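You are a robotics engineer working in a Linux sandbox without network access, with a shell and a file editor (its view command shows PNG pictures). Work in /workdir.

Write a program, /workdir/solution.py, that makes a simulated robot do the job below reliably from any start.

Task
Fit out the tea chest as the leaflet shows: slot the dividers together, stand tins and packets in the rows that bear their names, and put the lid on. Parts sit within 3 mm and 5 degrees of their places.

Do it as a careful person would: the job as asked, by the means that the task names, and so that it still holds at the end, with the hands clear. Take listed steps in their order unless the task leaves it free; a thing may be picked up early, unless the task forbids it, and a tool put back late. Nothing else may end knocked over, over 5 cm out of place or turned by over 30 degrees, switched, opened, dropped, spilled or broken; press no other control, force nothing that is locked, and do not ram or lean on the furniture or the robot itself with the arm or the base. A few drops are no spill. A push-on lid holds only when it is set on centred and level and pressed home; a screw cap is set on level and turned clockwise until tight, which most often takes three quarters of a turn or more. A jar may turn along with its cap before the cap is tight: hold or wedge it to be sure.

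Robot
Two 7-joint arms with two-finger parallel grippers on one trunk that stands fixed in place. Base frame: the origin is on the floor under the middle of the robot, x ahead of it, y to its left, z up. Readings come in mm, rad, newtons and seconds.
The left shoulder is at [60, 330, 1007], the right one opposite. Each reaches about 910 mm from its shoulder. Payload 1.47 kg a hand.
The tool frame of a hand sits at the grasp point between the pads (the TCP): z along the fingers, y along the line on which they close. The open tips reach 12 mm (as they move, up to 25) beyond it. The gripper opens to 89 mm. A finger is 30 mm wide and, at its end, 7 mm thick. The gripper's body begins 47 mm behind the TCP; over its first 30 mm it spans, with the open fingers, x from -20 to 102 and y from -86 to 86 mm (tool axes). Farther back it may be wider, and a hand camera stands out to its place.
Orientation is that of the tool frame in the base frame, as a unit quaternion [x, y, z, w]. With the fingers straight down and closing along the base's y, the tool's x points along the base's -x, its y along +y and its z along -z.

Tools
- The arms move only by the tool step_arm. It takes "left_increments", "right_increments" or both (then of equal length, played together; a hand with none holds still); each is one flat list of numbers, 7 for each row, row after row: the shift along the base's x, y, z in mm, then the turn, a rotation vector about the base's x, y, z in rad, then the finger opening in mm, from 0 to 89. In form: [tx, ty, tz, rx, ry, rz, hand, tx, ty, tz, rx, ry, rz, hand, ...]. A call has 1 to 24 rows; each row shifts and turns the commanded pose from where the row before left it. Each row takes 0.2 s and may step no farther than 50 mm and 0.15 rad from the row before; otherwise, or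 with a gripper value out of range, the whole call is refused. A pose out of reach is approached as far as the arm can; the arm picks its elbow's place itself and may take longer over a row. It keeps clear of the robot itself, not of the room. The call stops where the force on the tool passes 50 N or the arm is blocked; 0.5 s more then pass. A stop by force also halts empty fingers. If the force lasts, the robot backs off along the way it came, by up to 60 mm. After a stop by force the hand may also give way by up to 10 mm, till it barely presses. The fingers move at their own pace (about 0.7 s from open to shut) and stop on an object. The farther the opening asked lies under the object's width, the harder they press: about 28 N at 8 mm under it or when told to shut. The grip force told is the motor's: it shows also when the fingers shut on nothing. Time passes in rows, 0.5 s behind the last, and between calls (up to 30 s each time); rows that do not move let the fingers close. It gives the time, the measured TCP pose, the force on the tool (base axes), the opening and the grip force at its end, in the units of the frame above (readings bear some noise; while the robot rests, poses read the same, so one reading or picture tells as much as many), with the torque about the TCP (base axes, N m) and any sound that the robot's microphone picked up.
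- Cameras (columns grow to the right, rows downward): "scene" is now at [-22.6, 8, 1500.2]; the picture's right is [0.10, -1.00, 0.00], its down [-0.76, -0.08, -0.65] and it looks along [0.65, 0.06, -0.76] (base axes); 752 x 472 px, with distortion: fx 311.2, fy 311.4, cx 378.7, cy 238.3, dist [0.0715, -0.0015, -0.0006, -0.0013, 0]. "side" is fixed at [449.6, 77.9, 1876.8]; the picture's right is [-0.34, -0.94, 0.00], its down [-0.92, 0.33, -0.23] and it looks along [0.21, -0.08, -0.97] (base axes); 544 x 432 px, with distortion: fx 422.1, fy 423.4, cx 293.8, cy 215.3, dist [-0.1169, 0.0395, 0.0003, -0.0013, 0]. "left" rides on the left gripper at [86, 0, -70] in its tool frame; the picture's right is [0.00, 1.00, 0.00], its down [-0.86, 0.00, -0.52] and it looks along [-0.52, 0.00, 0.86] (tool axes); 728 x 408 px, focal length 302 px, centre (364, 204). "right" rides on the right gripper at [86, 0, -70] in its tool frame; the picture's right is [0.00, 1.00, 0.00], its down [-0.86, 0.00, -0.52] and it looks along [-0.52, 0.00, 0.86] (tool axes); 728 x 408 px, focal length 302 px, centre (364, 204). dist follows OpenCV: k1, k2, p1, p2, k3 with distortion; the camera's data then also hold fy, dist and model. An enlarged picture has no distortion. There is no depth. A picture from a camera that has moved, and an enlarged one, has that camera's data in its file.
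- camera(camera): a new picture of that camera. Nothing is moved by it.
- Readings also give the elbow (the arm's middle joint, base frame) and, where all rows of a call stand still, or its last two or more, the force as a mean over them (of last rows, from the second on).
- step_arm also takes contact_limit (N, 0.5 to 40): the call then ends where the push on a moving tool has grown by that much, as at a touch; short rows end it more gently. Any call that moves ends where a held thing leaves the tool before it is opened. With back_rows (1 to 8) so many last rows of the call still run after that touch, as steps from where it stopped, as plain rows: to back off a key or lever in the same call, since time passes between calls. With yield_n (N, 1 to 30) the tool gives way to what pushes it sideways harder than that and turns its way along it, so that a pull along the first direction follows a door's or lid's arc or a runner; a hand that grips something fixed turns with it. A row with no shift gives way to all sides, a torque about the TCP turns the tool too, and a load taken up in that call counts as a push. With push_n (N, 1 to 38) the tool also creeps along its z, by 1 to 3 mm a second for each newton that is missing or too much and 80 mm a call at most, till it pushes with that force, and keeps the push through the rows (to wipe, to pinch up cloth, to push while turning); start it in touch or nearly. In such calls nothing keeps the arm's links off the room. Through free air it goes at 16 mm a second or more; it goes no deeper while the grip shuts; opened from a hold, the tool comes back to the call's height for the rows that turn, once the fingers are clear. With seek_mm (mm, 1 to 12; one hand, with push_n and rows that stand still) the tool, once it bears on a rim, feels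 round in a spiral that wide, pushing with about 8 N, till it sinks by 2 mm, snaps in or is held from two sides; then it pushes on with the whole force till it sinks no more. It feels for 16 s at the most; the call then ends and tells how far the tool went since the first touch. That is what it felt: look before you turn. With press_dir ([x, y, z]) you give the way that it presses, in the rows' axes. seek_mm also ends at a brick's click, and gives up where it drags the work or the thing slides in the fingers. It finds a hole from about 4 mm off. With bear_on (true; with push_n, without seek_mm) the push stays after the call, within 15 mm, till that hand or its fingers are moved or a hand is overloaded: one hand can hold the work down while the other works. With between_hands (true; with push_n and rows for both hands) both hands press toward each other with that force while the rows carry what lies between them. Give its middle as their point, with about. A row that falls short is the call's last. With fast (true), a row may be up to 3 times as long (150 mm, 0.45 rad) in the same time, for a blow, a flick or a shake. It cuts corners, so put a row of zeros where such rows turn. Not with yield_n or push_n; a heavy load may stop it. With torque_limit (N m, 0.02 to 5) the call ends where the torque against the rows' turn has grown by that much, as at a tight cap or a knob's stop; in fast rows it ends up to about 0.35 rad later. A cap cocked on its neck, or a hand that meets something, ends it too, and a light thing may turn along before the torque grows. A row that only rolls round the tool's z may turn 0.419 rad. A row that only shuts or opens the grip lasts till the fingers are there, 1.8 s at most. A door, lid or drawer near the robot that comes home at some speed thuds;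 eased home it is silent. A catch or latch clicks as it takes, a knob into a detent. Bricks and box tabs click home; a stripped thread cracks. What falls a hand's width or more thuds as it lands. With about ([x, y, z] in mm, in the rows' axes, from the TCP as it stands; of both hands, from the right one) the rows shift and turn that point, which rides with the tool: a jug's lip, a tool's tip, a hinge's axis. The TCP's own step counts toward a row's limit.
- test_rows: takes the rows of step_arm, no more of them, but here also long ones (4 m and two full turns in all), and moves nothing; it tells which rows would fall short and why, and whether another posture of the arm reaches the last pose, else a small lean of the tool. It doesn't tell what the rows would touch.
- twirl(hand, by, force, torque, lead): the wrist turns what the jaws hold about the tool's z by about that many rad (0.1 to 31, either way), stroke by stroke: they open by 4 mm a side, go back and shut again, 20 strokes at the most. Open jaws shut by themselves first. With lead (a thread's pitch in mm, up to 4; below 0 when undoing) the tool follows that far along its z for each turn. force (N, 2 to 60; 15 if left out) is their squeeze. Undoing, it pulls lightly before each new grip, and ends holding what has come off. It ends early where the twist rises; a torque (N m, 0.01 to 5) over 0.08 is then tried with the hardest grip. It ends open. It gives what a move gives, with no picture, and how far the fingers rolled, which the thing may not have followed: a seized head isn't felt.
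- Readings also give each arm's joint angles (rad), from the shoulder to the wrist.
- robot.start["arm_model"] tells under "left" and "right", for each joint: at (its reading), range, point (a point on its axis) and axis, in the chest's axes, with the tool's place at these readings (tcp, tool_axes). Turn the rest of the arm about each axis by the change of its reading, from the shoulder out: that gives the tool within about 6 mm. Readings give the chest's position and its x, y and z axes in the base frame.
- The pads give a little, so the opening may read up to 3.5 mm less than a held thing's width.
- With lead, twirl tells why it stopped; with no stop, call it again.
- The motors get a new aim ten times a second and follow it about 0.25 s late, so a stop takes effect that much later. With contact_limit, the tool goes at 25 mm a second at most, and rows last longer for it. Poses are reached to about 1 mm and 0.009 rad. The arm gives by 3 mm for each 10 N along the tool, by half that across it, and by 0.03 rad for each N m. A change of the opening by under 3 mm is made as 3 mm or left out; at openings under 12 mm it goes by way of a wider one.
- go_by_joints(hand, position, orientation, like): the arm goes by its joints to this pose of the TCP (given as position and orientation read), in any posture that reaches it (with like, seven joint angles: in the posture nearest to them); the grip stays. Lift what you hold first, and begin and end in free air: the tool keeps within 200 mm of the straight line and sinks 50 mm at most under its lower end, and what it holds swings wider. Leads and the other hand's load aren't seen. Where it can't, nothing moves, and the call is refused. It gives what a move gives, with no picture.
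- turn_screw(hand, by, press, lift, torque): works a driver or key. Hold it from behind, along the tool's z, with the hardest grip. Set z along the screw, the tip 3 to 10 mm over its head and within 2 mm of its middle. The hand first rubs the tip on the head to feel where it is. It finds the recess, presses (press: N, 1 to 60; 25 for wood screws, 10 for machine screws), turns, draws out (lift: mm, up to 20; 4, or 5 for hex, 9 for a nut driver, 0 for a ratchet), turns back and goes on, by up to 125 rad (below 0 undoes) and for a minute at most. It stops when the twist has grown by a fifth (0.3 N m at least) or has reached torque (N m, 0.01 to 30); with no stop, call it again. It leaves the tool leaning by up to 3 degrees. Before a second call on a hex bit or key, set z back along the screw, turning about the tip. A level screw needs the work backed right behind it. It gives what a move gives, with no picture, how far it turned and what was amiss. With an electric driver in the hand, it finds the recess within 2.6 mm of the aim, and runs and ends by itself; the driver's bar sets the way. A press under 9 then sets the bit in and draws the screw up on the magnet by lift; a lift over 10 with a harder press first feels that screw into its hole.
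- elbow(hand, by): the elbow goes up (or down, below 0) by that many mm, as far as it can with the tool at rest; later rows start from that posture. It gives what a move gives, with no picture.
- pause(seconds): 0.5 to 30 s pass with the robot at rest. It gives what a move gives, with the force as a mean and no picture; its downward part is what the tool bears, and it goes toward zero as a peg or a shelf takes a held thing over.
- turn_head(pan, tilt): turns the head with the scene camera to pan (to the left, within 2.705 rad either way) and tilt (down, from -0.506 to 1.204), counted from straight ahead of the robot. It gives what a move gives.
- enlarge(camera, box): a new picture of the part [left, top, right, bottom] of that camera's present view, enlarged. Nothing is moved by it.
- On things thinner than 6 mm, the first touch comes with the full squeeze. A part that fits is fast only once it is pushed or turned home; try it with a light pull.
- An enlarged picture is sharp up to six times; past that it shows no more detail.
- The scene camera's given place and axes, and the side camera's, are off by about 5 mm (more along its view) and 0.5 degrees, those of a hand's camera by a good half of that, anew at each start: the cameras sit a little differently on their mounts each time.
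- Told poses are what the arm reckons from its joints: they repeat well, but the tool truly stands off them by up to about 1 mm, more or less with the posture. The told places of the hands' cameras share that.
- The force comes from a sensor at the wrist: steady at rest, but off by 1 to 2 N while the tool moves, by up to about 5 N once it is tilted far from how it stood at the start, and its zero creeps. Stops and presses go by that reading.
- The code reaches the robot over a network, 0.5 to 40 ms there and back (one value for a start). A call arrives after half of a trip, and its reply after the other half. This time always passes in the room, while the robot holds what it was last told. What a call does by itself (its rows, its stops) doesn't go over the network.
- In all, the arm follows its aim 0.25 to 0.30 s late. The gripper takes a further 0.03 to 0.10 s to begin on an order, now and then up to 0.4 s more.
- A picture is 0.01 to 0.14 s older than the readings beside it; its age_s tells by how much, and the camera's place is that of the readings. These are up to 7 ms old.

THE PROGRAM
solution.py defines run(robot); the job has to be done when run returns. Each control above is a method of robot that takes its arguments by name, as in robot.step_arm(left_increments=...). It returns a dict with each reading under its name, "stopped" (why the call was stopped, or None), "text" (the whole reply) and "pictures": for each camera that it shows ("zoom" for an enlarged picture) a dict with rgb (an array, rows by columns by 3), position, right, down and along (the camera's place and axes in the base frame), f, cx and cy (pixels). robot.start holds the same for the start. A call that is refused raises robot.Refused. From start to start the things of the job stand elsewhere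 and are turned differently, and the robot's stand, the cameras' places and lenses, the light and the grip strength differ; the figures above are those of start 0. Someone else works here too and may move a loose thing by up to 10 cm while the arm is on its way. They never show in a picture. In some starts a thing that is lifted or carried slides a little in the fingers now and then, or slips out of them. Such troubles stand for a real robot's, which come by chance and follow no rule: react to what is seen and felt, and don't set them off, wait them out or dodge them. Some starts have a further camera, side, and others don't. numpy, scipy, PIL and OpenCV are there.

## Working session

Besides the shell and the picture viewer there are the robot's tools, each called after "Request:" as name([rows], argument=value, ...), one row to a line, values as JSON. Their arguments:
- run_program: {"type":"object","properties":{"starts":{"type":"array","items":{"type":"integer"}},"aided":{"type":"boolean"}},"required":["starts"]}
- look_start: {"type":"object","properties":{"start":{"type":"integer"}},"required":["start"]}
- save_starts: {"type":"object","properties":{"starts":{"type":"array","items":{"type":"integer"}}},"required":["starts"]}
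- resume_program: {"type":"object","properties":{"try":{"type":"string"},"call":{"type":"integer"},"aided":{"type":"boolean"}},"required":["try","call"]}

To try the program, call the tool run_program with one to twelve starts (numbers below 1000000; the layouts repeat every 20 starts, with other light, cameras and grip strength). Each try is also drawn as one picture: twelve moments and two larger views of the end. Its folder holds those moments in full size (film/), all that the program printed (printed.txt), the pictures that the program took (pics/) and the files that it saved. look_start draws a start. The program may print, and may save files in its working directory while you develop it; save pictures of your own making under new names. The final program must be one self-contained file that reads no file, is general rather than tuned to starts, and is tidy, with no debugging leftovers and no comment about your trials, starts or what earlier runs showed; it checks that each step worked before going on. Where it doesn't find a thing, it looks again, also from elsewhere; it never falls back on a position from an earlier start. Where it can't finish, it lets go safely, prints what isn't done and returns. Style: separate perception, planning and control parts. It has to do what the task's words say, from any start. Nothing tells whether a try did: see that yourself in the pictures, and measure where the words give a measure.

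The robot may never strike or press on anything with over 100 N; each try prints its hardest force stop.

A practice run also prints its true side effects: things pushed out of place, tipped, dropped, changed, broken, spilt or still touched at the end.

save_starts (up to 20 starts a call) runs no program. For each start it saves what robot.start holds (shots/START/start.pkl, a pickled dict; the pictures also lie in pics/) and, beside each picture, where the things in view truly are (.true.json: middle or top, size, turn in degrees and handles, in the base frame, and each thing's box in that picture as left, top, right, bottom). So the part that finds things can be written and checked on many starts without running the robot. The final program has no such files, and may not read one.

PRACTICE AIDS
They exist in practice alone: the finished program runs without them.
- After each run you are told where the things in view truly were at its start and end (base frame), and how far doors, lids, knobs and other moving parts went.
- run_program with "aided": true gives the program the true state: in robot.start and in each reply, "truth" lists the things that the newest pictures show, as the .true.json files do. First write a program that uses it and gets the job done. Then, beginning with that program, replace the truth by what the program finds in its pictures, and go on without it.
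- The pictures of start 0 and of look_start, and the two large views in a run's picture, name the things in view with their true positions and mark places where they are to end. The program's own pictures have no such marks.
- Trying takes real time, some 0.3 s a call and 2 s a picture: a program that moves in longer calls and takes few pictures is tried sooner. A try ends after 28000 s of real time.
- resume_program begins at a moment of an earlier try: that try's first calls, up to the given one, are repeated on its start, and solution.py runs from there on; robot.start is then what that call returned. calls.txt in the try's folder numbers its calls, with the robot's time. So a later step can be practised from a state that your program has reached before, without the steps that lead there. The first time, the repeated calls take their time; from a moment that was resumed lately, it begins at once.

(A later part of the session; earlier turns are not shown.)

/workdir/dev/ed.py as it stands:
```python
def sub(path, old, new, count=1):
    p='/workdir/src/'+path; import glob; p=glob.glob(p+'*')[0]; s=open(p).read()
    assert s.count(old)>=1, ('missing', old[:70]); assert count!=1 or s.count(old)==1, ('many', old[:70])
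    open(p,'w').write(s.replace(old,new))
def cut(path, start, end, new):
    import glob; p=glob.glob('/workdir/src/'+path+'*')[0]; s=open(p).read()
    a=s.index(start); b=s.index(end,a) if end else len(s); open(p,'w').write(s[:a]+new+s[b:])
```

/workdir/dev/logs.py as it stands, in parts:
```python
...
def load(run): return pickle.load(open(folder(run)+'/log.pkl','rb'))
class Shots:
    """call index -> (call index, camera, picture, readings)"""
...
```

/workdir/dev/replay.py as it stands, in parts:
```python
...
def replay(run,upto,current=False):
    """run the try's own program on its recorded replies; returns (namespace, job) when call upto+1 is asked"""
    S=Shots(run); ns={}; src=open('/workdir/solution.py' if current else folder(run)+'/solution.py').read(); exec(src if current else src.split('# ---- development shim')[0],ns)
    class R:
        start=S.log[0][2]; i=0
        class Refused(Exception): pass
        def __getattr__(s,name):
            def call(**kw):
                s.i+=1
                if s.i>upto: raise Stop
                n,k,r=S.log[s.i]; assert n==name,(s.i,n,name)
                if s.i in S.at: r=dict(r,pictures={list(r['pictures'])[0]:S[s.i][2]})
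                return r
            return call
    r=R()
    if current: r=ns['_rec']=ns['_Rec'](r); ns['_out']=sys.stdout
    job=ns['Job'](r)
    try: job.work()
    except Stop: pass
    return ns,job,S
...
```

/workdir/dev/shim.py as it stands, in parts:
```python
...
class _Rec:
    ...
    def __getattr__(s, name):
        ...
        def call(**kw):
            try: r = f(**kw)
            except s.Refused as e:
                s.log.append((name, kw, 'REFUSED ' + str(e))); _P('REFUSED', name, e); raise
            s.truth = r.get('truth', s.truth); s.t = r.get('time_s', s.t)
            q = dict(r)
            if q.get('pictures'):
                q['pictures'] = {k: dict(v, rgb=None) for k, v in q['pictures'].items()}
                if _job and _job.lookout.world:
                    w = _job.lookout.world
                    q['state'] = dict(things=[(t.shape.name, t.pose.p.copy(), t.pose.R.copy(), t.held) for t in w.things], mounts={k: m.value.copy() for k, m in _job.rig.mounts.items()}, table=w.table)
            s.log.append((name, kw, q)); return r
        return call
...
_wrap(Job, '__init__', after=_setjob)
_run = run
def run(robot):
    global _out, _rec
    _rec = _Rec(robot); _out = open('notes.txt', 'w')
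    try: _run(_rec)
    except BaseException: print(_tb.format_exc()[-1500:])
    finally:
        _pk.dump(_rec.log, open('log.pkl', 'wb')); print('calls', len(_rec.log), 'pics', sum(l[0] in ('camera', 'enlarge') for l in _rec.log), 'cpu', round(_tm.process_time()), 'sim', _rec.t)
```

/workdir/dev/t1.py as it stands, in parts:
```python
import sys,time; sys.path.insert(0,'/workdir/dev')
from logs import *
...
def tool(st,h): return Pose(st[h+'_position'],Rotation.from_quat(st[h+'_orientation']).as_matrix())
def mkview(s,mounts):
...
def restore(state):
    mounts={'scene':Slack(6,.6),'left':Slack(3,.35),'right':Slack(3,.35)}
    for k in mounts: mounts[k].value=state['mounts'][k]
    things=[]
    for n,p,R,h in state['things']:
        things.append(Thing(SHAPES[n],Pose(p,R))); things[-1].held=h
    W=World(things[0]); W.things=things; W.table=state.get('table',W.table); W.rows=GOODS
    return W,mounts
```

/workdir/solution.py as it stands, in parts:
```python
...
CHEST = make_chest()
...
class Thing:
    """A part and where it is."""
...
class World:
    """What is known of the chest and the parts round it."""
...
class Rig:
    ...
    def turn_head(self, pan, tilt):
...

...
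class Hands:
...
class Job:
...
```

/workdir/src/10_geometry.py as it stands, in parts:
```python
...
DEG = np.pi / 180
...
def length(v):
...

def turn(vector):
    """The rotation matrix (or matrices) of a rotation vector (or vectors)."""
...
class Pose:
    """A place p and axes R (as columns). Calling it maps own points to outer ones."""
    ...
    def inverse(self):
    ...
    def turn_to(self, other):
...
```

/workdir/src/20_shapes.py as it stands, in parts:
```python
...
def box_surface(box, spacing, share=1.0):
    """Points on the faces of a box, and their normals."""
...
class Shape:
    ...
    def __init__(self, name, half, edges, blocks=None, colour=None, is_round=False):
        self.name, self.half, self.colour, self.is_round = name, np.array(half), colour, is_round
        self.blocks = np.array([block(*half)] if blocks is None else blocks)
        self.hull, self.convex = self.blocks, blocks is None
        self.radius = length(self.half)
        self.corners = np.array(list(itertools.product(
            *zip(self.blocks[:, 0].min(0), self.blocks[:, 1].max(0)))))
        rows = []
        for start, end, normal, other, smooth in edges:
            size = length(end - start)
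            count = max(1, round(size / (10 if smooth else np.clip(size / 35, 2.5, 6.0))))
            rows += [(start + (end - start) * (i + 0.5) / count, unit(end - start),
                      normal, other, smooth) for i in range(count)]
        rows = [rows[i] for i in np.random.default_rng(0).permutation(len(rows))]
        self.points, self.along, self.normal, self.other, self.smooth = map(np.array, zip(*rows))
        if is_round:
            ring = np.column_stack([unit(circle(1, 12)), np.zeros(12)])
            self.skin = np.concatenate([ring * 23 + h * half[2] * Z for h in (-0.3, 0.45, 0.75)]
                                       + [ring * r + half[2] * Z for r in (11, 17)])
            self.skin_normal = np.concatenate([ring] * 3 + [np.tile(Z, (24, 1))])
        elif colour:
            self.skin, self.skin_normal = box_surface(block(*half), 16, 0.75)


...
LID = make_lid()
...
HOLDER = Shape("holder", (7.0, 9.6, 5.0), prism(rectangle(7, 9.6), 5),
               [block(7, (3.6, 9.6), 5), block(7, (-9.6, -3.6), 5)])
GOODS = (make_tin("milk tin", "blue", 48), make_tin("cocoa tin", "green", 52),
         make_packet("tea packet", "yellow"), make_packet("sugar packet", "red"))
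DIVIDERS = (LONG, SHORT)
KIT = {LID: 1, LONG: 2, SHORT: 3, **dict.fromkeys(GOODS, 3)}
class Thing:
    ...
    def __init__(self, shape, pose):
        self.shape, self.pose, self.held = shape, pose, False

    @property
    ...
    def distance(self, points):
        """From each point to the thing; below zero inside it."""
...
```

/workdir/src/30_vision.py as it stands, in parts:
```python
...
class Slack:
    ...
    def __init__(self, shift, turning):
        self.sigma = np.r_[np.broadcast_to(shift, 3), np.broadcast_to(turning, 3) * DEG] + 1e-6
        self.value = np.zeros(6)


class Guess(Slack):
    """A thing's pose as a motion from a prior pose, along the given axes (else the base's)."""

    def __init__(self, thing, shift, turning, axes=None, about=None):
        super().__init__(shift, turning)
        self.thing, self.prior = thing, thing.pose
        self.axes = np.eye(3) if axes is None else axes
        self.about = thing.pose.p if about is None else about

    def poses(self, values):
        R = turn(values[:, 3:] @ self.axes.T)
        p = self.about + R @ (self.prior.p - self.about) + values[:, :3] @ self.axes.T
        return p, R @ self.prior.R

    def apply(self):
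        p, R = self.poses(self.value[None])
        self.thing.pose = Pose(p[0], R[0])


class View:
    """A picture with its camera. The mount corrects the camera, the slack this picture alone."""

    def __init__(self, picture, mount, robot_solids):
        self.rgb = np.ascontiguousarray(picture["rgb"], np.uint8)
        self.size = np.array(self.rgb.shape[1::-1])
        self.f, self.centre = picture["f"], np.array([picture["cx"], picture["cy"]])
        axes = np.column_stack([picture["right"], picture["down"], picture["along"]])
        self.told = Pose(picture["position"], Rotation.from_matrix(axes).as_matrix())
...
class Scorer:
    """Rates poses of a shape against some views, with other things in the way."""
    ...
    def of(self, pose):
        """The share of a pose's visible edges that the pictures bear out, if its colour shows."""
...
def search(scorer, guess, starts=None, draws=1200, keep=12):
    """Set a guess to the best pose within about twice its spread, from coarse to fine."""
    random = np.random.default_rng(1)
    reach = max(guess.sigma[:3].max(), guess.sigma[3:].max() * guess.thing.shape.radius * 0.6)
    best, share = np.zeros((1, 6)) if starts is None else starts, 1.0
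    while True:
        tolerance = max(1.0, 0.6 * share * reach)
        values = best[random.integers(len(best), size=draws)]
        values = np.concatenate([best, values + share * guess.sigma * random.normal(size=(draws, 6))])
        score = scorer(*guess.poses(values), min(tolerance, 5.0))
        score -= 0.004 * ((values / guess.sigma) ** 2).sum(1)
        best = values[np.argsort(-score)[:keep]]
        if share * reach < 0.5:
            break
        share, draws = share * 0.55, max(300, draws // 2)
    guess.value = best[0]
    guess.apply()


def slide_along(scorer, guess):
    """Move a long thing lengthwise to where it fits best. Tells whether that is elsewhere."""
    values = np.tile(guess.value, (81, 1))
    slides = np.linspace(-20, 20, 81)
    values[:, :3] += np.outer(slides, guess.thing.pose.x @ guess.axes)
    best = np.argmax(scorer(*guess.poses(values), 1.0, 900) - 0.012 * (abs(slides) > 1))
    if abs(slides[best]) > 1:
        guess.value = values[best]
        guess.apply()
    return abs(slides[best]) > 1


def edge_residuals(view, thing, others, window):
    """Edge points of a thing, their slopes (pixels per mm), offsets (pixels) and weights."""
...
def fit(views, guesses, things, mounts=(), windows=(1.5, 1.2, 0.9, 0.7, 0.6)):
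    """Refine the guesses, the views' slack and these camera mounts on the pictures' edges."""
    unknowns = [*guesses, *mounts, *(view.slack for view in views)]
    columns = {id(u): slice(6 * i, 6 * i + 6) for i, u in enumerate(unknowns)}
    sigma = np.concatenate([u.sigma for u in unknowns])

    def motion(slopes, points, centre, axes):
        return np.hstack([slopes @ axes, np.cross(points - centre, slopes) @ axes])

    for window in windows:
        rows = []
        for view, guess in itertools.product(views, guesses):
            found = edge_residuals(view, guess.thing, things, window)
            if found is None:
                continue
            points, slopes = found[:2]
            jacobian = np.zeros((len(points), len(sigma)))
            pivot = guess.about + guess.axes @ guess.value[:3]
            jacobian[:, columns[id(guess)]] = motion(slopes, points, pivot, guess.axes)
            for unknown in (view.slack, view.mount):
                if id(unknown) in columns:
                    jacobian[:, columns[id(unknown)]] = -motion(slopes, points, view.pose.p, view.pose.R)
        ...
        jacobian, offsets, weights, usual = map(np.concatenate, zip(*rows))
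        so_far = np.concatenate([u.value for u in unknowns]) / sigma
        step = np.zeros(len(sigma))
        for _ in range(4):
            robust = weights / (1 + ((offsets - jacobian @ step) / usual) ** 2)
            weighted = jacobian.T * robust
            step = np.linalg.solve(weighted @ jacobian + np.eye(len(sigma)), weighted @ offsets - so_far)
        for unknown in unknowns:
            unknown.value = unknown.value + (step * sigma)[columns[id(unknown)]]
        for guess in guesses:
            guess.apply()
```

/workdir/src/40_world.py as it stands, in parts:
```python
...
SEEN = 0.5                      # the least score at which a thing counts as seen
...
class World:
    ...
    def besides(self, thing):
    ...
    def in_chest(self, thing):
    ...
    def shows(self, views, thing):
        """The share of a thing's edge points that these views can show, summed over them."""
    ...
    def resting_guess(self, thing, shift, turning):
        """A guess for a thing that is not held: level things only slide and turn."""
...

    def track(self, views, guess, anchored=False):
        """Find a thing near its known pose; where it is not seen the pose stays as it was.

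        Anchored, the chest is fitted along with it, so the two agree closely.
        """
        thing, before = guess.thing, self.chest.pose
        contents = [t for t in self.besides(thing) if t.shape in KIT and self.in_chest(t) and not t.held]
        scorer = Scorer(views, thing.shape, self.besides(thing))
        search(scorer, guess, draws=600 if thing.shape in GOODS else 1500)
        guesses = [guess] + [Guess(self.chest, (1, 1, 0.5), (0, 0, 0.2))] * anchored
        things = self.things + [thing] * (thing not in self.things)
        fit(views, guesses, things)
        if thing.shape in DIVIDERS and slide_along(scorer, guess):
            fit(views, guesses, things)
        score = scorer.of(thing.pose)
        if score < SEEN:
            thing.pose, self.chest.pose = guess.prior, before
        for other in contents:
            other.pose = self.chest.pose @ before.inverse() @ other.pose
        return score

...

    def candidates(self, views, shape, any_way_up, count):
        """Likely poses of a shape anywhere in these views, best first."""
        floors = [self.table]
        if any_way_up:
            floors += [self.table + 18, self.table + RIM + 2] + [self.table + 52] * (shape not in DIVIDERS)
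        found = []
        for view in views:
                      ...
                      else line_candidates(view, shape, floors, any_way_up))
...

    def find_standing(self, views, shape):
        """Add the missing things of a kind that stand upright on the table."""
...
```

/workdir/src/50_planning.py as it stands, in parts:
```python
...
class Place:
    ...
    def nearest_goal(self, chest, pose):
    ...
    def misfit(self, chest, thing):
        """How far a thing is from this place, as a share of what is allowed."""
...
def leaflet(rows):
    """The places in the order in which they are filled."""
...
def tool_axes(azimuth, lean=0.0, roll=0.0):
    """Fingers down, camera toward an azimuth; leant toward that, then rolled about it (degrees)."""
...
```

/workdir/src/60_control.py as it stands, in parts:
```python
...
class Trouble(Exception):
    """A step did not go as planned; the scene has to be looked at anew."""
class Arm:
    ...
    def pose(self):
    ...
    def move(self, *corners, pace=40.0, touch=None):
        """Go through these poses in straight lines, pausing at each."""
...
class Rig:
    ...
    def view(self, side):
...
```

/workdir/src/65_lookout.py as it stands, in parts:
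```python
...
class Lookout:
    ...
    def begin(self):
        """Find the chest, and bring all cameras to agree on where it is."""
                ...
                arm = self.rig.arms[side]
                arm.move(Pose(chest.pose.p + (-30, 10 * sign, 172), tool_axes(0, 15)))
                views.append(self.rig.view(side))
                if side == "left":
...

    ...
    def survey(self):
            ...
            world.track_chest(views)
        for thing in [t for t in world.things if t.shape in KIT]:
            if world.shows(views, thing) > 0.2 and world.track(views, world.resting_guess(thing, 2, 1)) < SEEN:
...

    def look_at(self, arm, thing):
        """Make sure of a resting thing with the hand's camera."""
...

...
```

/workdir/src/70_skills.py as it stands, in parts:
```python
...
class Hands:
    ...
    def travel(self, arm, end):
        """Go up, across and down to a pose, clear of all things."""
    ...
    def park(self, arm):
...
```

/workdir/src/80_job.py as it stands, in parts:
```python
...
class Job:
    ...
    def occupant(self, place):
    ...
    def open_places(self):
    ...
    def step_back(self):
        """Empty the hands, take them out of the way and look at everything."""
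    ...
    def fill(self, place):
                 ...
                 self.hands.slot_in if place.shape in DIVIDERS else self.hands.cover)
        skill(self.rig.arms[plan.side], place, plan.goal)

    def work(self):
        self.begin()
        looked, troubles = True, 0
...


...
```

View /workdir/v/a.png

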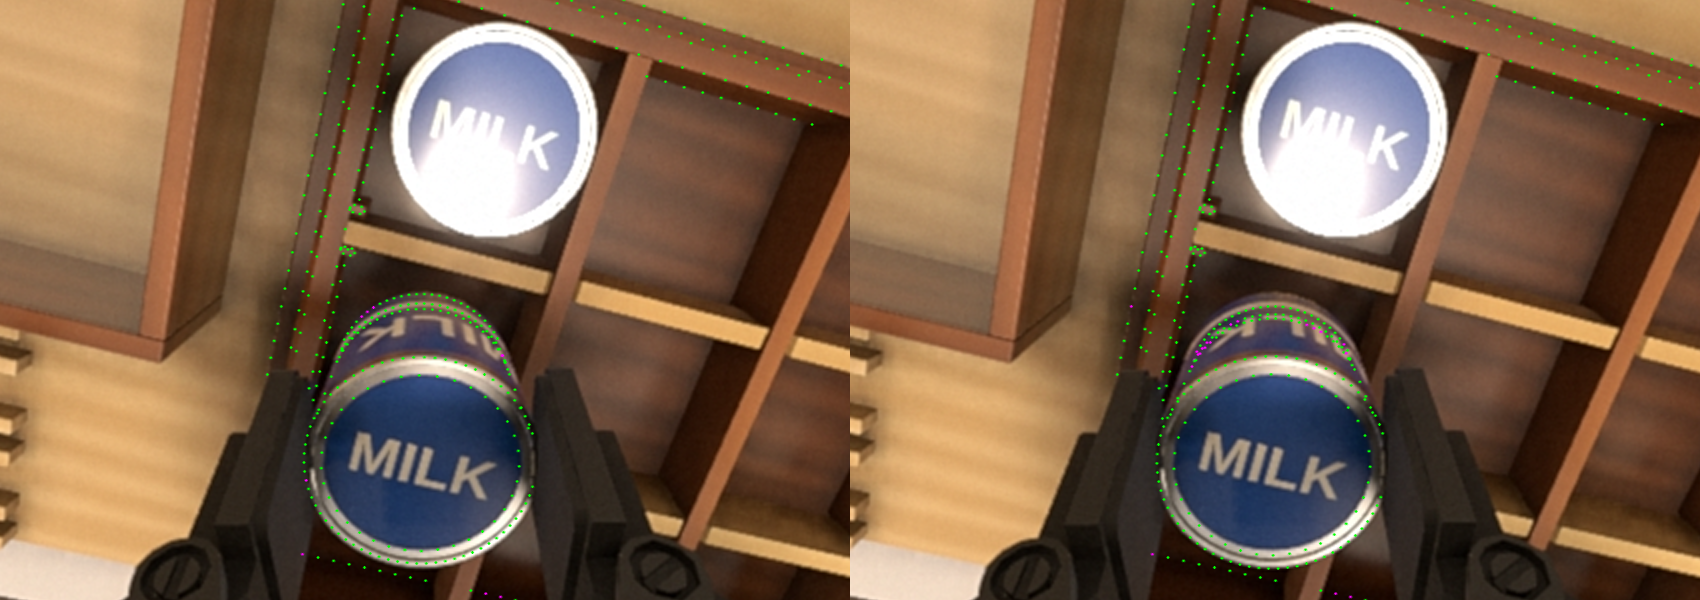

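```bash
cd /workdir; cat > /tmp/e.py <<'E'
import sys; sys.path.insert(0,'/workdir/dev')
from ed import *
sub('20','''        self.shape, self.pose, self.held = shape, pose, False
''','''        self.shape, self.pose = shape, pose
        self.held = False               # in a hand
        self.seated = False             # slotted home, and so a part of the chest
''')
sub('20','''        rows = []
        for start, end''','''        self.core = np.concatenate([box_surface(box, 12, 0.6)[0] for box in self.blocks])
        rows = []
        for start, end''')
cut('30','class Guess(Slack):','class View:','''class Guess(Slack):
    """A thing's pose as a motion from a prior pose, along the given axes (else the base's).

    Riders are things that move along with it.
    """

    def __init__(self, thing, shift, turning, axes=None, about=None, riders=()):
        super().__init__(shift, turning)
        self.thing, self.prior = thing, thing.pose
        self.axes = np.eye(3) if axes is None else axes
        self.about = thing.pose.p if about is None else about
        self.riders = {rider: thing.pose.inverse() @ rider.pose for rider in riders}

    def poses(self, values):
        R = turn(values[:, 3:] @ self.axes.T)
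        p = self.about + R @ (self.prior.p - self.about) + values[:, :3] @ self.axes.T
        return p, R @ self.prior.R

    def set(self, value):
        self.value = value
        p, R = self.poses(value[None])
        self.thing.pose = Pose(p[0], R[0])
        for rider, local in self.riders.items():
            rider.pose = self.thing.pose @ local


''')
sub('30','''        self.value = np.zeros(6)

''','''        self.value = np.zeros(6)

    def set(self, value):
        self.value = value

''')
sub('30','''    guess.value = best[0]
    guess.apply()
''','''    guess.set(best[0])
''')
sub('30','''        guess.value = values[best]
        guess.apply()
''','''        guess.set(values[best])
''')
sub('30','''        for view, guess in itertools.product(views, guesses):
            found = edge_residuals(view, guess.thing, things, window)
''','''        for view, (guess, thing) in itertools.product(views, fitted):
            found = edge_residuals(view, thing, things, window)
''')
sub('30','''    sigma = np.concatenate([u.sigma for u in unknowns])

    def motion''','''    sigma = np.concatenate([u.sigma for u in unknowns])
    fitted = [(guess, thing) for guess in guesses for thing in (guess.thing, *guess.riders)
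              if thing is guess.thing or thing.seated]

    def motion''')
sub('30','''            unknown.value = unknown.value + (step * sigma)[columns[id(unknown)]]
        for guess in guesses:
            guess.apply()
''','''            unknown.set(unknown.value + (step * sigma)[columns[id(unknown)]])
''')
cut('40','    def track(self','    def candidates','''    def chest_guess(self, shift, turning, without=None):
        contents = [t for t in self.besides(without) if t.shape in KIT and self.in_chest(t) and not t.held]
        return Guess(self.chest, (shift, shift, 0.5), (0, 0, turning), riders=contents)

    def track(self, views, guess, anchored=False):
        """Find a thing near its known pose; where it is not seen the pose stays as it was.

        Anchored, the chest is fitted along with it, so the two agree closely.
        """
        thing = guess.thing
        scorer = Scorer(views, thing.shape, self.besides(thing))
        guesses = [guess, self.chest_guess(1, 0.2, thing)] if anchored else [guess]
        unknowns = guesses + [view.slack for view in views]
        things = self.things + [thing] * (thing not in self.things)
        before = [unknown.value for unknown in unknowns]
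        best, best_score = before, 0.0
        for searching in (False, True):
            if searching:
                search(scorer, guess, draws=600 if thing.shape in GOODS else 1500)
            fit(views, guesses, things)
            if thing.shape in DIVIDERS and slide_along(scorer, guess):
                fit(views, guesses, things)
            score = scorer.of(thing.pose)
            if score > best_score + 0.02:
                best, best_score = [unknown.value for unknown in unknowns], score
            for unknown, value in zip(unknowns, before):
                unknown.set(value)
        for unknown, value in zip(unknowns, best if best_score >= SEEN else before):
            unknown.set(value)
        return best_score

    def track_chest(self, views):
        """Follow the chest, and with it what stands in it. Tells whether it was seen."""
        return any(self.track(views, self.chest_guess(shift, shift / 3)) >= SEEN for shift in (1.5, 7))

    def overlaps(self, thing):
        """Whether a thing would take up the room of a known one."""
        return any((a.distance(b.pose(b.shape.core)) < -0.5).mean() > 0.06
                   for other in self.besides(thing) if other.shape is not HOLDER
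                   for a, b in ((other, thing), (thing, other)))

''')
cut('65','        for thing in [t for t in world.things if t.shape in KIT]:','    def look_at','''        for thing in [t for t in world.things if t.shape in KIT and not t.seated]:
            known = thing.pose
            if world.shows(views, thing) > 0.2 and world.track(views, world.resting_guess(thing, 2, 1)) < SEEN:
                world.things.remove(thing)
            elif length(thing.pose.p - known.p) < 2.5 and length(known.turn_to(thing.pose)) < 3 * DEG:
                thing.pose = known
        for shape in KIT:
            world.find_standing(views, shape)

    def inspect(self, arm):
        """Measure the goods in the chest from close by."""
        world, views = self.world, [self.rig.view(arm.side)]
        if not world.track_chest(views):
            raise Trouble("the chest is not where it was")
        for thing in [t for t in world.things if t.shape in GOODS and world.in_chest(t)]:
            if world.shows(views, thing) > 0.2:
                world.track(views, world.resting_guess(thing, 1.5, 1.5), anchored=True)

''')
sub('80','''        skill(self.rig.arms[plan.side], place, plan.goal)
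''','''        skill(self.rig.arms[plan.side], place, plan.goal)
        if place.shape in DIVIDERS and self.occupant(place):
            plan.thing.pose, plan.thing.seated = place.nearest_goal(self.world.chest, plan.thing.pose), True
''')
E
python3 /tmp/e.py; grep -n "apply()" src/*; ./mk
cat > dev/t8.py <<'E'
# offline: redo every hand-camera measurement of goods, compare with truth relative to the truth of the dividers
exec(open('/workdir/dev/t1.py').read())
run=sys.argv[1]; S=Shots(run); seat=int(sys.argv[2])
for c in sorted(S.at):
    if S.at[c][0]=='scene' or S.log[c][0]!='camera' or 'state' not in S.log[c][2]: continue
    W,m=restore(S.log[c][2]['state']); v=mkview(S[c],m); T=tool(S[c][3],S[c][1])
    ins=[t for t in W.things if t.shape in GOODS and W.in_chest(t)]
    if not ins: continue
    th=min(ins,key=lambda t:length(t.pose.p-T.p))
    if length(th.pose.p-T.p)>90: continue
    P=leaflet(GOODS)
    for t in W.things:
        if t.shape in DIVIDERS and seat:
            pl=min((p for p in P if p.shape is t.shape),key=lambda p:p.misfit(W.chest,t)); t.pose=pl.nearest_goal(W.chest,t.pose); t.seated=True
    W.track_chest([v])
    g=Guess(th,[2,.4,2],[.7,3,.7],T.R,T((0,0,18))) if th.held else W.resting_guess(th,1.5,1.5)
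    s=W.track([v],g,True)
    tr=S.log[c][2].get('truth') or []
    cand=[t for t in tr if t['name']==th.shape.name]
    t=min(cand,key=lambda t:length(t['centre']-th.pose.p))
    print(c,S[c][1][0],th.shape.name[:5],'held' if th.held else 'rest',f'{s:.2f}','tilt',np.arcsin(th.pose.z[:2])/DEG,t['tilt'],'chest',W.chest.pose.p,'true-rel',np.array(t['centre'])-(th.pose.p-W.chest.pose.p))
E
python3 dev/t8.py 009_start101 0 > /tmp/a & python3 dev/t8.py 009_start101 1 > /tmp/b; wait; paste /tmp/a /tmp/b | sed 's/  */ /g' | cut -c1-220; nproc
```

```text
1789 solution.py
263 l milk held 0.84 tilt [-0.23 -0.05] 0 chest [669.33 39.45 728.21] true-rel [668.61 39.59 726.78]	263 l milk held 0.84 tilt [-0.23 -0.05] 0 chest [669.37 39.28 728.45] true-rel [668.65 39.41 727.02]
270 l milk rest 0.61 tilt [-0. -0.] 0 chest [669.15 39.24 727.44] true-rel [668.8 39.48 727.75]	270 l milk rest 0.62 tilt [-0. -0.] 0 chest [669.28 39.08 727.89] true-rel [668.72 39.42 727.86]
279 r milk held 0.80 tilt [-0.41 -0.38] 0 chest [668.25 39.5 727.79] true-rel [668.43 39.45 727.86]	279 r milk held 0.80 tilt [-0.41 -0.38] 0 chest [668.25 39.39 727.82] true-rel [668.43 39.34 727.9 ]
286 r milk rest 0.65 tilt [-0. -0.] 0 chest [667.67 39.65 727.78] true-rel [668.56 39.9 727.98]	286 r milk rest 0.65 tilt [-0. -0.] 0 chest [667.69 39.46 727.79] true-rel [668.59 39.71 727.98]
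288 r milk rest 0.62 tilt [-0. -0.] 0 chest [667.85 39.74 727.79] true-rel [668.41 39.88 727.96]	288 r milk rest 0.60 tilt [-0. -0.] 0 chest [667.84 39.63 727.85] true-rel [668.4 39.76 727.98]
294 r milk held 0.80 tilt [-0.39 -0.5 ] 0 chest [667.69 39.76 727.9 ] true-rel [668.29 39.88 727.49]	294 r milk held 0.80 tilt [-0.39 -0.5 ] 0 chest [667.71 39.62 727.92] true-rel [668.32 39.73 727.51]
300 r milk rest 0.63 tilt [-0. -0.] 0 chest [667.43 39.81 727.59] true-rel [669. 39.83 727.94]	300 r milk rest 0.63 tilt [-0. -0.] 0 chest [667.44 39.64 727.63] true-rel [669. 39.63 727.94]
302 r milk rest 0.62 tilt [-0. -0.] 0 chest [667.82 39.39 727.86] true-rel [668.73 39.69 727.95]	302 r milk rest 0.63 tilt [-0. -0.] 0 chest [667.81 39.28 727.93] true-rel [668.75 39.58 728. ]
308 r milk held 0.78 tilt [-0.26 0.28] 0 chest [668.25 39.67 727.83] true-rel [668.37 39.57 725.81]	308 r milk held 0.78 tilt [-0.26 0.28] 0 chest [668.26 39.55 727.85] true-rel [668.38 39.44 725.83]
314 r milk rest 0.60 tilt [-0. -0.] 0 chest [667.64 39.87 727.9 ] true-rel [668.77 40.25 727.96]	314 r milk rest 0.61 tilt [-0. -0.] 0 chest [667.65 39.67 727.92] true-rel [668.79 40.04 727.95]
316 r milk rest 0.62 tilt [-0. -0.] 0 chest [667.67 39.37 727.52] true-rel [668.67 39.83 727.85]	316 r milk rest 0.62 tilt [-0. -0.] 0 chest [667.67 39.28 727.58] true-rel [668.75 39.92 727.81]
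322 r milk held 0.78 tilt [-0.44 -0.31] 0 chest [667.93 39.74 727.59] true-rel [669.26 39.99 727.5 ]	322 r milk held 0.78 tilt [-0.44 -0.31] 0 chest [667.95 39.57 727.6 ] true-rel [669.27 39.82 727.51]
327 r milk rest 0.65 tilt [-0. -0.] 0 chest [667.33 39.6 727.77] true-rel [669.44 40.3 727.84]	327 r milk rest 0.65 tilt [-0. -0.] 0 chest [667.34 39.43 727.81] true-rel [669.44 40.14 727.82]
329 r milk rest 0.62 tilt [-0. -0.] 0 chest [668.19 39.59 728.18] true-rel [669.52 40.12 727.62]	329 r milk rest 0.62 tilt [-0. -0.] 0 chest [668.17 39.48 728.26] true-rel [669.5 40. 727.62]
334 r milk held 0.79 tilt [-0.48 -0.7 ] 0 chest [667.92 39.72 727.91] true-rel [669.1 39.51 727.85]	334 r milk held 0.79 tilt [-0.48 -0.7 ] 0 chest [667.93 39.57 727.93] true-rel [669.11 39.37 727.86]
341 r milk rest 0.61 tilt [-0. -0.] 0 chest [667.89 39.71 727.89] true-rel [669.15 39.94 727.82]	341 r milk rest 0.61 tilt [-0. -0.] 0 chest [667.89 39.53 727.91] true-rel [669.17 39.74 727.82]
350 r milk held 0.80 tilt [-0.77 -0.24] 0 chest [668.36 39.05 728.21] true-rel [669.5 39.42 729.58]	350 r milk held 0.80 tilt [-0.77 -0.24] 0 chest [668.08 39.02 728. ] true-rel [669.22 39.39 729.37]
357 r milk rest 0.71 tilt [-0. -0.] 0 chest [668.46 38.77 728.33] true-rel [669.1 39.45 727.8 ]	357 r milk rest 0.70 tilt [-0. -0.] 0 chest [668.14 38.78 728.1 ] true-rel [668.94 39.48 727.78]
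364 r cocoa held 0.75 tilt [-0.82 0.36] 0 chest [667.55 40.32 727.93] true-rel [668.88 40.05 726.02]	364 r cocoa held 0.75 tilt [-0.82 0.36] 0 chest [667.5 40.05 727.86] true-rel [668.83 39.79 725.96]
369 r cocoa rest 0.64 tilt [-0. -0.] 0 chest [667.51 40.25 727.61] true-rel [669.68 40.54 727.73]	369 r cocoa rest 0.62 tilt [-0. -0.] 0 chest [667.44 40.07 727.59] true-rel [669.67 40.46 727.79]
377 r cocoa held 0.85 tilt [-0.62 0.18] 0 chest [668.24 39.29 727.72] true-rel [668.3 39.31 727.54]	377 r cocoa held 0.85 tilt [-0.62 0.18] 0 chest [668.22 39.24 727.71] true-rel [668.29 39.26 727.54]
382 r cocoa rest 0.63 tilt [-0. -0.] 0 chest [668.79 39.48 728.28] true-rel [668.57 39.66 727.82]	382 r cocoa rest 0.63 tilt [-0. -0.] 0 chest [668.75 39.49 728.3 ] true-rel [668.52 39.67 727.83]
391 r cocoa held 0.85 tilt [-0.32 -0.12] 0 chest [668.42 39.45 728.21] true-rel [668.88 39.03 727.17]	391 r cocoa held 0.85 tilt [-0.32 -0.12] 0 chest [668.37 39.39 728.18] true-rel [668.83 38.97 727.15]
396 r cocoa rest 0.69 tilt [-0. -0.] 0 chest [668.53 39.25 727.9 ] true-rel [669.29 39.55 727.67]	396 r cocoa rest 0.69 tilt [-0. -0.] 0 chest [668.37 39.24 727.85] true-rel [669.17 39.54 727.67]
404 r tea p held 0.85 tilt [-0.83 0.13] 0 chest [668.43 39.91 728.23] true-rel [669.37 39.73 727.62]	404 r tea p held 0.85 tilt [-0.83 0.13] 0 chest [668.45 39.86 728.33] true-rel [669.39 39.67 727.72]
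410 r tea p rest 0.64 tilt [-0. -0.] 0 chest [668.61 39.73 728.22] true-rel [668.69 39.52 727.52]	410 r tea p rest 0.64 tilt [-0. -0.] 0 chest [668.66 39.59 728.37] true-rel [668.7 39.39 727.54]
418 r tea p held 0.86 tilt [-0.21 0.09] 0 chest [668.27 40.07 728.39] true-rel [668.6 39.88 728.35]	418 r tea p held 0.86 tilt [-0.21 0.09] 0 chest [668.25 40.04 728.44] true-rel [668.58 39.85 728.4 ]
424 r tea p rest 0.74 tilt [-0. -0.] 0 chest [668.58 39.69 728.11] true-rel [669. 40.14 727.54]	424 r tea p rest 0.74 tilt [-0. -0.] 0 chest [668.56 39.6 728.15] true-rel [668.96 40.04 727.55]
432 r tea p held 0.87 tilt [-0.9 -0.08] 0 chest [668.89 39.44 728.18] true-rel [669.28 39.65 727.56]	432 r tea p held 0.87 tilt [-0.9 -0.08] 0 chest [668.73 39.42 728.22] true-rel [669.12 39.62 727.6 ]
439 r tea p rest 0.76 tilt [-0. -0.] 0 chest [668.83 39.51 728.45] true-rel [669.04 39.81 727.7 ]	439 r tea p rest 0.74 tilt [-0. -0.] 0 chest [668.63 39.46 728.4 ] true-rel [668.86 39.76 727.68]
447 r sugar held 0.87 tilt [-0.28 -0.01] 0 chest [668.75 40.18 728.13] true-rel [668.74 40.76 727.46]	447 r sugar held 0.87 tilt [-0.28 -0.01] 0 chest [668.71 40.09 728.02] true-rel [668.7 40.67 727.35]
452 r sugar rest 0.74 tilt [-0. -0.] 0 chest [668.94 39.61 728.09] true-rel [669.77 39.82 727.52]	452 r sugar rest 0.75 tilt [-0. -0.] 0 chest [668.93 39.55 728.07] true-rel [669.76 39.77 727.51]
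460 r sugar held 0.88 tilt [-0.95 -0.11] 0 chest [669.32 40.04 728.36] true-rel [669.16 39.41 727.28]	460 r sugar held 0.88 tilt [-0.95 -0.11] 0 chest [669.25 39.99 728.48] true-rel [669.1 39.35 727.41]
467 r sugar rest 0.76 tilt [-0. -0.] 0 chest [669.19 39.69 728.42] true-rel [669.81 40.31 727.68]	467 r sugar rest 0.73 tilt [-0. -0.] 0 chest [669.17 39.67 728.47] true-rel [669.76 40.27 727.67]
475 r sugar held 0.85 tilt [-0.28 0.28] 0 chest [669.07 39.6 728.73] true-rel [668.56 39.14 726.87]	475 r sugar held 0.85 tilt [-0.28 0.28] 0 chest [669.25 39.63 729. ] true-rel [668.74 39.17 727.14]
482 r sugar rest 0.80 tilt [-0. -0.] 0 chest [669.18 39.48 729.04] true-rel [669.34 39.54 727.71]	482 r sugar rest 0.81 tilt [-0. -0.] 0 chest [669.14 39.47 729.09] true-rel [669.23 39.56 727.67]
2
```

```bash
cd /workdir; cat > /tmp/e.py <<'E'
import sys; sys.path.insert(0,'/workdir/dev')
from ed import *
cut('65','    def inspect','    def look_at','''    def overview(self):
        """The tool's pose from which a hand's camera sees the whole chest."""
        return Pose(self.world.chest.pose.p + (-30, 0, 172), tool_axes(0, 15))

    def inspect(self, arm):
        """Measure the goods in the chest from close by."""
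        world, views = self.world, [self.rig.view(arm.side)]
        if not world.track_chest(views):
            raise Trouble("the chest is not where it was")
        for thing in [t for t in world.things if t.shape in GOODS and world.in_chest(t)]:
            if world.shows(views, thing) > 0.1 and world.track(views, world.resting_guess(thing, 1.5, 1.5), True) < SEEN:
                raise Trouble(f"a {thing.shape.name} is not where it was put")

''')
sub('65','''                arm.move(Pose(chest.pose.p + (-30, 10 * sign, 172), tool_axes(0, 15)))
''','''                arm.move(self.overview() + 10 * sign * Y)
''')
cut('80','    def work(self):','def run(robot)','''    def inspect(self):
        """Look the chest's contents over before they are covered."""
        self.hands.park(self.rig.arms["right"])
        self.hands.travel(self.rig.arms["left"], self.lookout.overview())
        self.lookout.inspect(self.rig.arms["left"])

    def work(self):
        self.begin()
        inspected, troubles = False, 0
        while self.open_places() and troubles < 12:
            place = self.open_places()[0]
            try:
                if place.shape is LID and not inspected:
                    inspected = True
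                    self.inspect()
                else:
                    inspected = inspected and place.shape is LID
                    self.fill(place)
            except Trouble as trouble:
                print(f"Looking again: {trouble}.")
                troubles += 1
                self.step_back()
        for arm in self.rig.arms.values():
            self.hands.park(arm)


''')
E
python3 /tmp/e.py; ./mk; tail -5 runs/009_start100/calls.txt; sed -n '436,444p' runs/009_start100/calls.txt
```

```text
1796 solution.py
451 583.0 s enlarge
452 583.0 s enlarge
453 590.1 s enlarge
454 590.2 s enlarge
455 590.2 s enlarge
436 557.1 s step_arm
437 558.1 s step_arm
438 559.2 s step_arm
439 559.3 s camera
440 562.9 s step_arm
441 562.9 s enlarge
442 563.0 s enlarge
443 563.0 s enlarge
444 568.1 s enlarge
```

```bash
cd /workdir; python3 - <<'E'
s=open('dev/shim.py').read()
old=s[s.index("                if _job and _job.lookout.world:"):s.index("            s.log.append((name, kw, q))")]
new='''            if _job and _job.lookout.world:
                w = _job.lookout.world
                q['state'] = dict(things=[(t.shape.name, t.pose.p.copy(), t.pose.R.copy(), t.held, t.seated) for t in w.things], mounts={k: m.value.copy() for k, m in _job.rig.mounts.items()}, table=w.table)
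'''
s=s.replace(old,new)
s=s.replace("_run = run\n",'''_RESUME = None
def _resume(job):
    st, readings = _RESUME; shapes = {s.name: s for s in (CHEST, HOLDER, *KIT)}; things = []
    for n, p, R, held, seated in st['things']:
        things.append(Thing(shapes[n], Pose(p, R))); things[-1].seated = seated
    w = World(things[0]); w.things = things; w.table = st['table']; w.rows = GOODS
    for k, m in job.rig.mounts.items(): m.value = np.array(st['mounts'][k])
    job.lookout.world = job.world = w; job.hands = Hands(job.rig, job.lookout); job.places = leaflet(w.rows)
    job.rig.turn_head(0.0, 0.8)
    for place in job.places[:5]:
        t = job.occupant(place)
        if t: t.pose, t.seated = place.nearest_goal(w.chest, t.pose), True
    if _THEN: exec(_THEN, globals(), locals())
_run = run
''')
s=s.replace("    _rec = _Rec(robot); _out","    _rec = _Rec(robot)\n    if _RESUME: _rec.start = {**_RESUME[1], **robot.start}; Job.begin = _resume\n    _out")
open('dev/shim.py','w').write(s)
s=open('dev/t1.py').read()
s=s.replace("for n,p,R,h in state['things']:","for n,p,R,h,*rest in state['things']:").replace("things[-1].held=h","things[-1].held=h; things[-1].seated=bool(rest and rest[0])")
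open('dev/t1.py','w').write(s)
E
cat > rs <<'E'
#!/usr/bin/env python3
# rs RUN CALL [python run after restoring]: build solution.py so that it goes on from that call's world state
import sys,os; sys.path.insert(0,'/workdir/dev')
from logs import *
os.system('/workdir/mk'); log=load(sys.argv[1]); c=int(sys.argv[2]); rd={}; st=None
for n,k,r in log[:c+1]:
    if isinstance(r,str): continue
    st=r.get('state',st); rd.update({k:(v.tolist() if hasattr(v,'tolist') else v) for k,v in r.items() if k.startswith(('left_','right_'))})
st=dict(things=[(t[0],t[1].tolist(),t[2].tolist(),t[3],len(t)>4 and t[4]) for t in st['things']],mounts={k:v.tolist() for k,v in st['mounts'].items()},table=float(st['table']))
s=open('/workdir/solution.py').read().replace('_RESUME = None',f'_RESUME = {(st,rd)!r}\n_THEN = {(sys.argv[3] if len(sys.argv)>3 else "")!r}')
open('/workdir/solution.py','w').write(s)
E
chmod +x rs; ./rs 009_start100 439; python3 -c "import solution"
```

```text
1811 solution.py
```

Request:
resume_program(try="009_start100", call=439, aided=true)

```text
start 100: the program ran to its end; ended at 873 s after 163 calls; force stops 0; side effects: none; picture: runs/010_start100/film.png
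truly, at the start (base frame, mm): milk tin middle [769.0, -160.0, 752.0], turned -90.0 degrees; milk tin middle [684.0, -312.0, 752.0], turned -90.0 degrees; milk tin middle [599.0, -160.0, 752.0], turned -90.0 degrees; cocoa tin middle [769.0, -236.0, 754.0], turned -90.0 degrees; cocoa tin middle [684.0, -388.0, 754.0], turned -90.0 degrees; cocoa tin middle [599.0, -236.0, 754.0], turned -90.0 degrees; tea packet middle [769.0, -312.0, 753.0], turned -90.0 degrees; tea packet middle [684.0, -160.0, 753.0], turned -90.0 degrees; tea packet middle [599.0, -312.0, 753.0], turned -90.0 degrees; sugar packet middle [769.0, -388.0, 753.0], turned -90.0 degrees; sugar packet middle [684.0, -236.0, 753.0], turned -90.0 degrees; sugar packet middle [599.0, -388.0, 753.0], turned -90.0 degrees; long divider middle [819.0, 40.0, 742.0], turned -90.0 degrees; long divider middle [859.0, 40.0, 742.0], turned -90.0 degrees; short divider middle [558.0, 345.0, 742.0], turned -90.0 degrees; short divider middle [594.0, 345.0, 742.0], turned -90.0 degrees
truly, at the end (base frame, mm): milk tin middle [669.0, 140.0, 760.0], turned -90.0 degrees; milk tin middle [603.0, 139.0, 760.0], turned -90.0 degrees; milk tin middle [736.0, 138.0, 760.0], turned -90.0 degrees; cocoa tin middle [735.0, 74.0, 762.0], turned -88.0 degrees; cocoa tin middle [603.0, 73.0, 762.0], turned -90.0 degrees; cocoa tin middle [669.0, 73.0, 762.0], turned -90.0 degrees; tea packet middle [604.0, 7.0, 761.0], turned -90.0 degrees; tea packet middle [736.0, 7.0, 761.0], turned -90.0 degrees; tea packet middle [670.0, 7.0, 761.0], turned -90.0 degrees; sugar packet middle [603.0, -59.0, 761.0], turned -90.0 degrees; sugar packet middle [735.0, -59.0, 761.0], turned -90.0 degrees; sugar packet middle [670.0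, -59.0, 761.0], turned -90.0 degrees; long divider middle [637.0, 40.0, 750.0], turned -90.0 degrees; long divider middle [703.0, 40.0, 750.0], turned -90.0 degrees; short divider middle [670.0, 106.0, 750.0], turned -180.0 degrees; short divider middle [670.0, -26.0, 750.0], turned 180.0 degrees
Looking again: a tea packet is not where it was put.
Looking again: no tea packet is at hand.
Looking again: the right arm fell short.
Looking again: a tea packet is not where it was put.
Looking again: the chest is not where it was.
Looking again: the chest is not where it was.
Looking again: the chest is not where it was.
Looking again: the chest is not where it was.
Looking again: the chest is not where it was.
Looking again: the chest is not where it was.
Looking again: the chest is not where it was.
Looking again: the chest is not where it was.
Not done: lid.
calls 164 pics 57 cpu 53 sim 873.1
```

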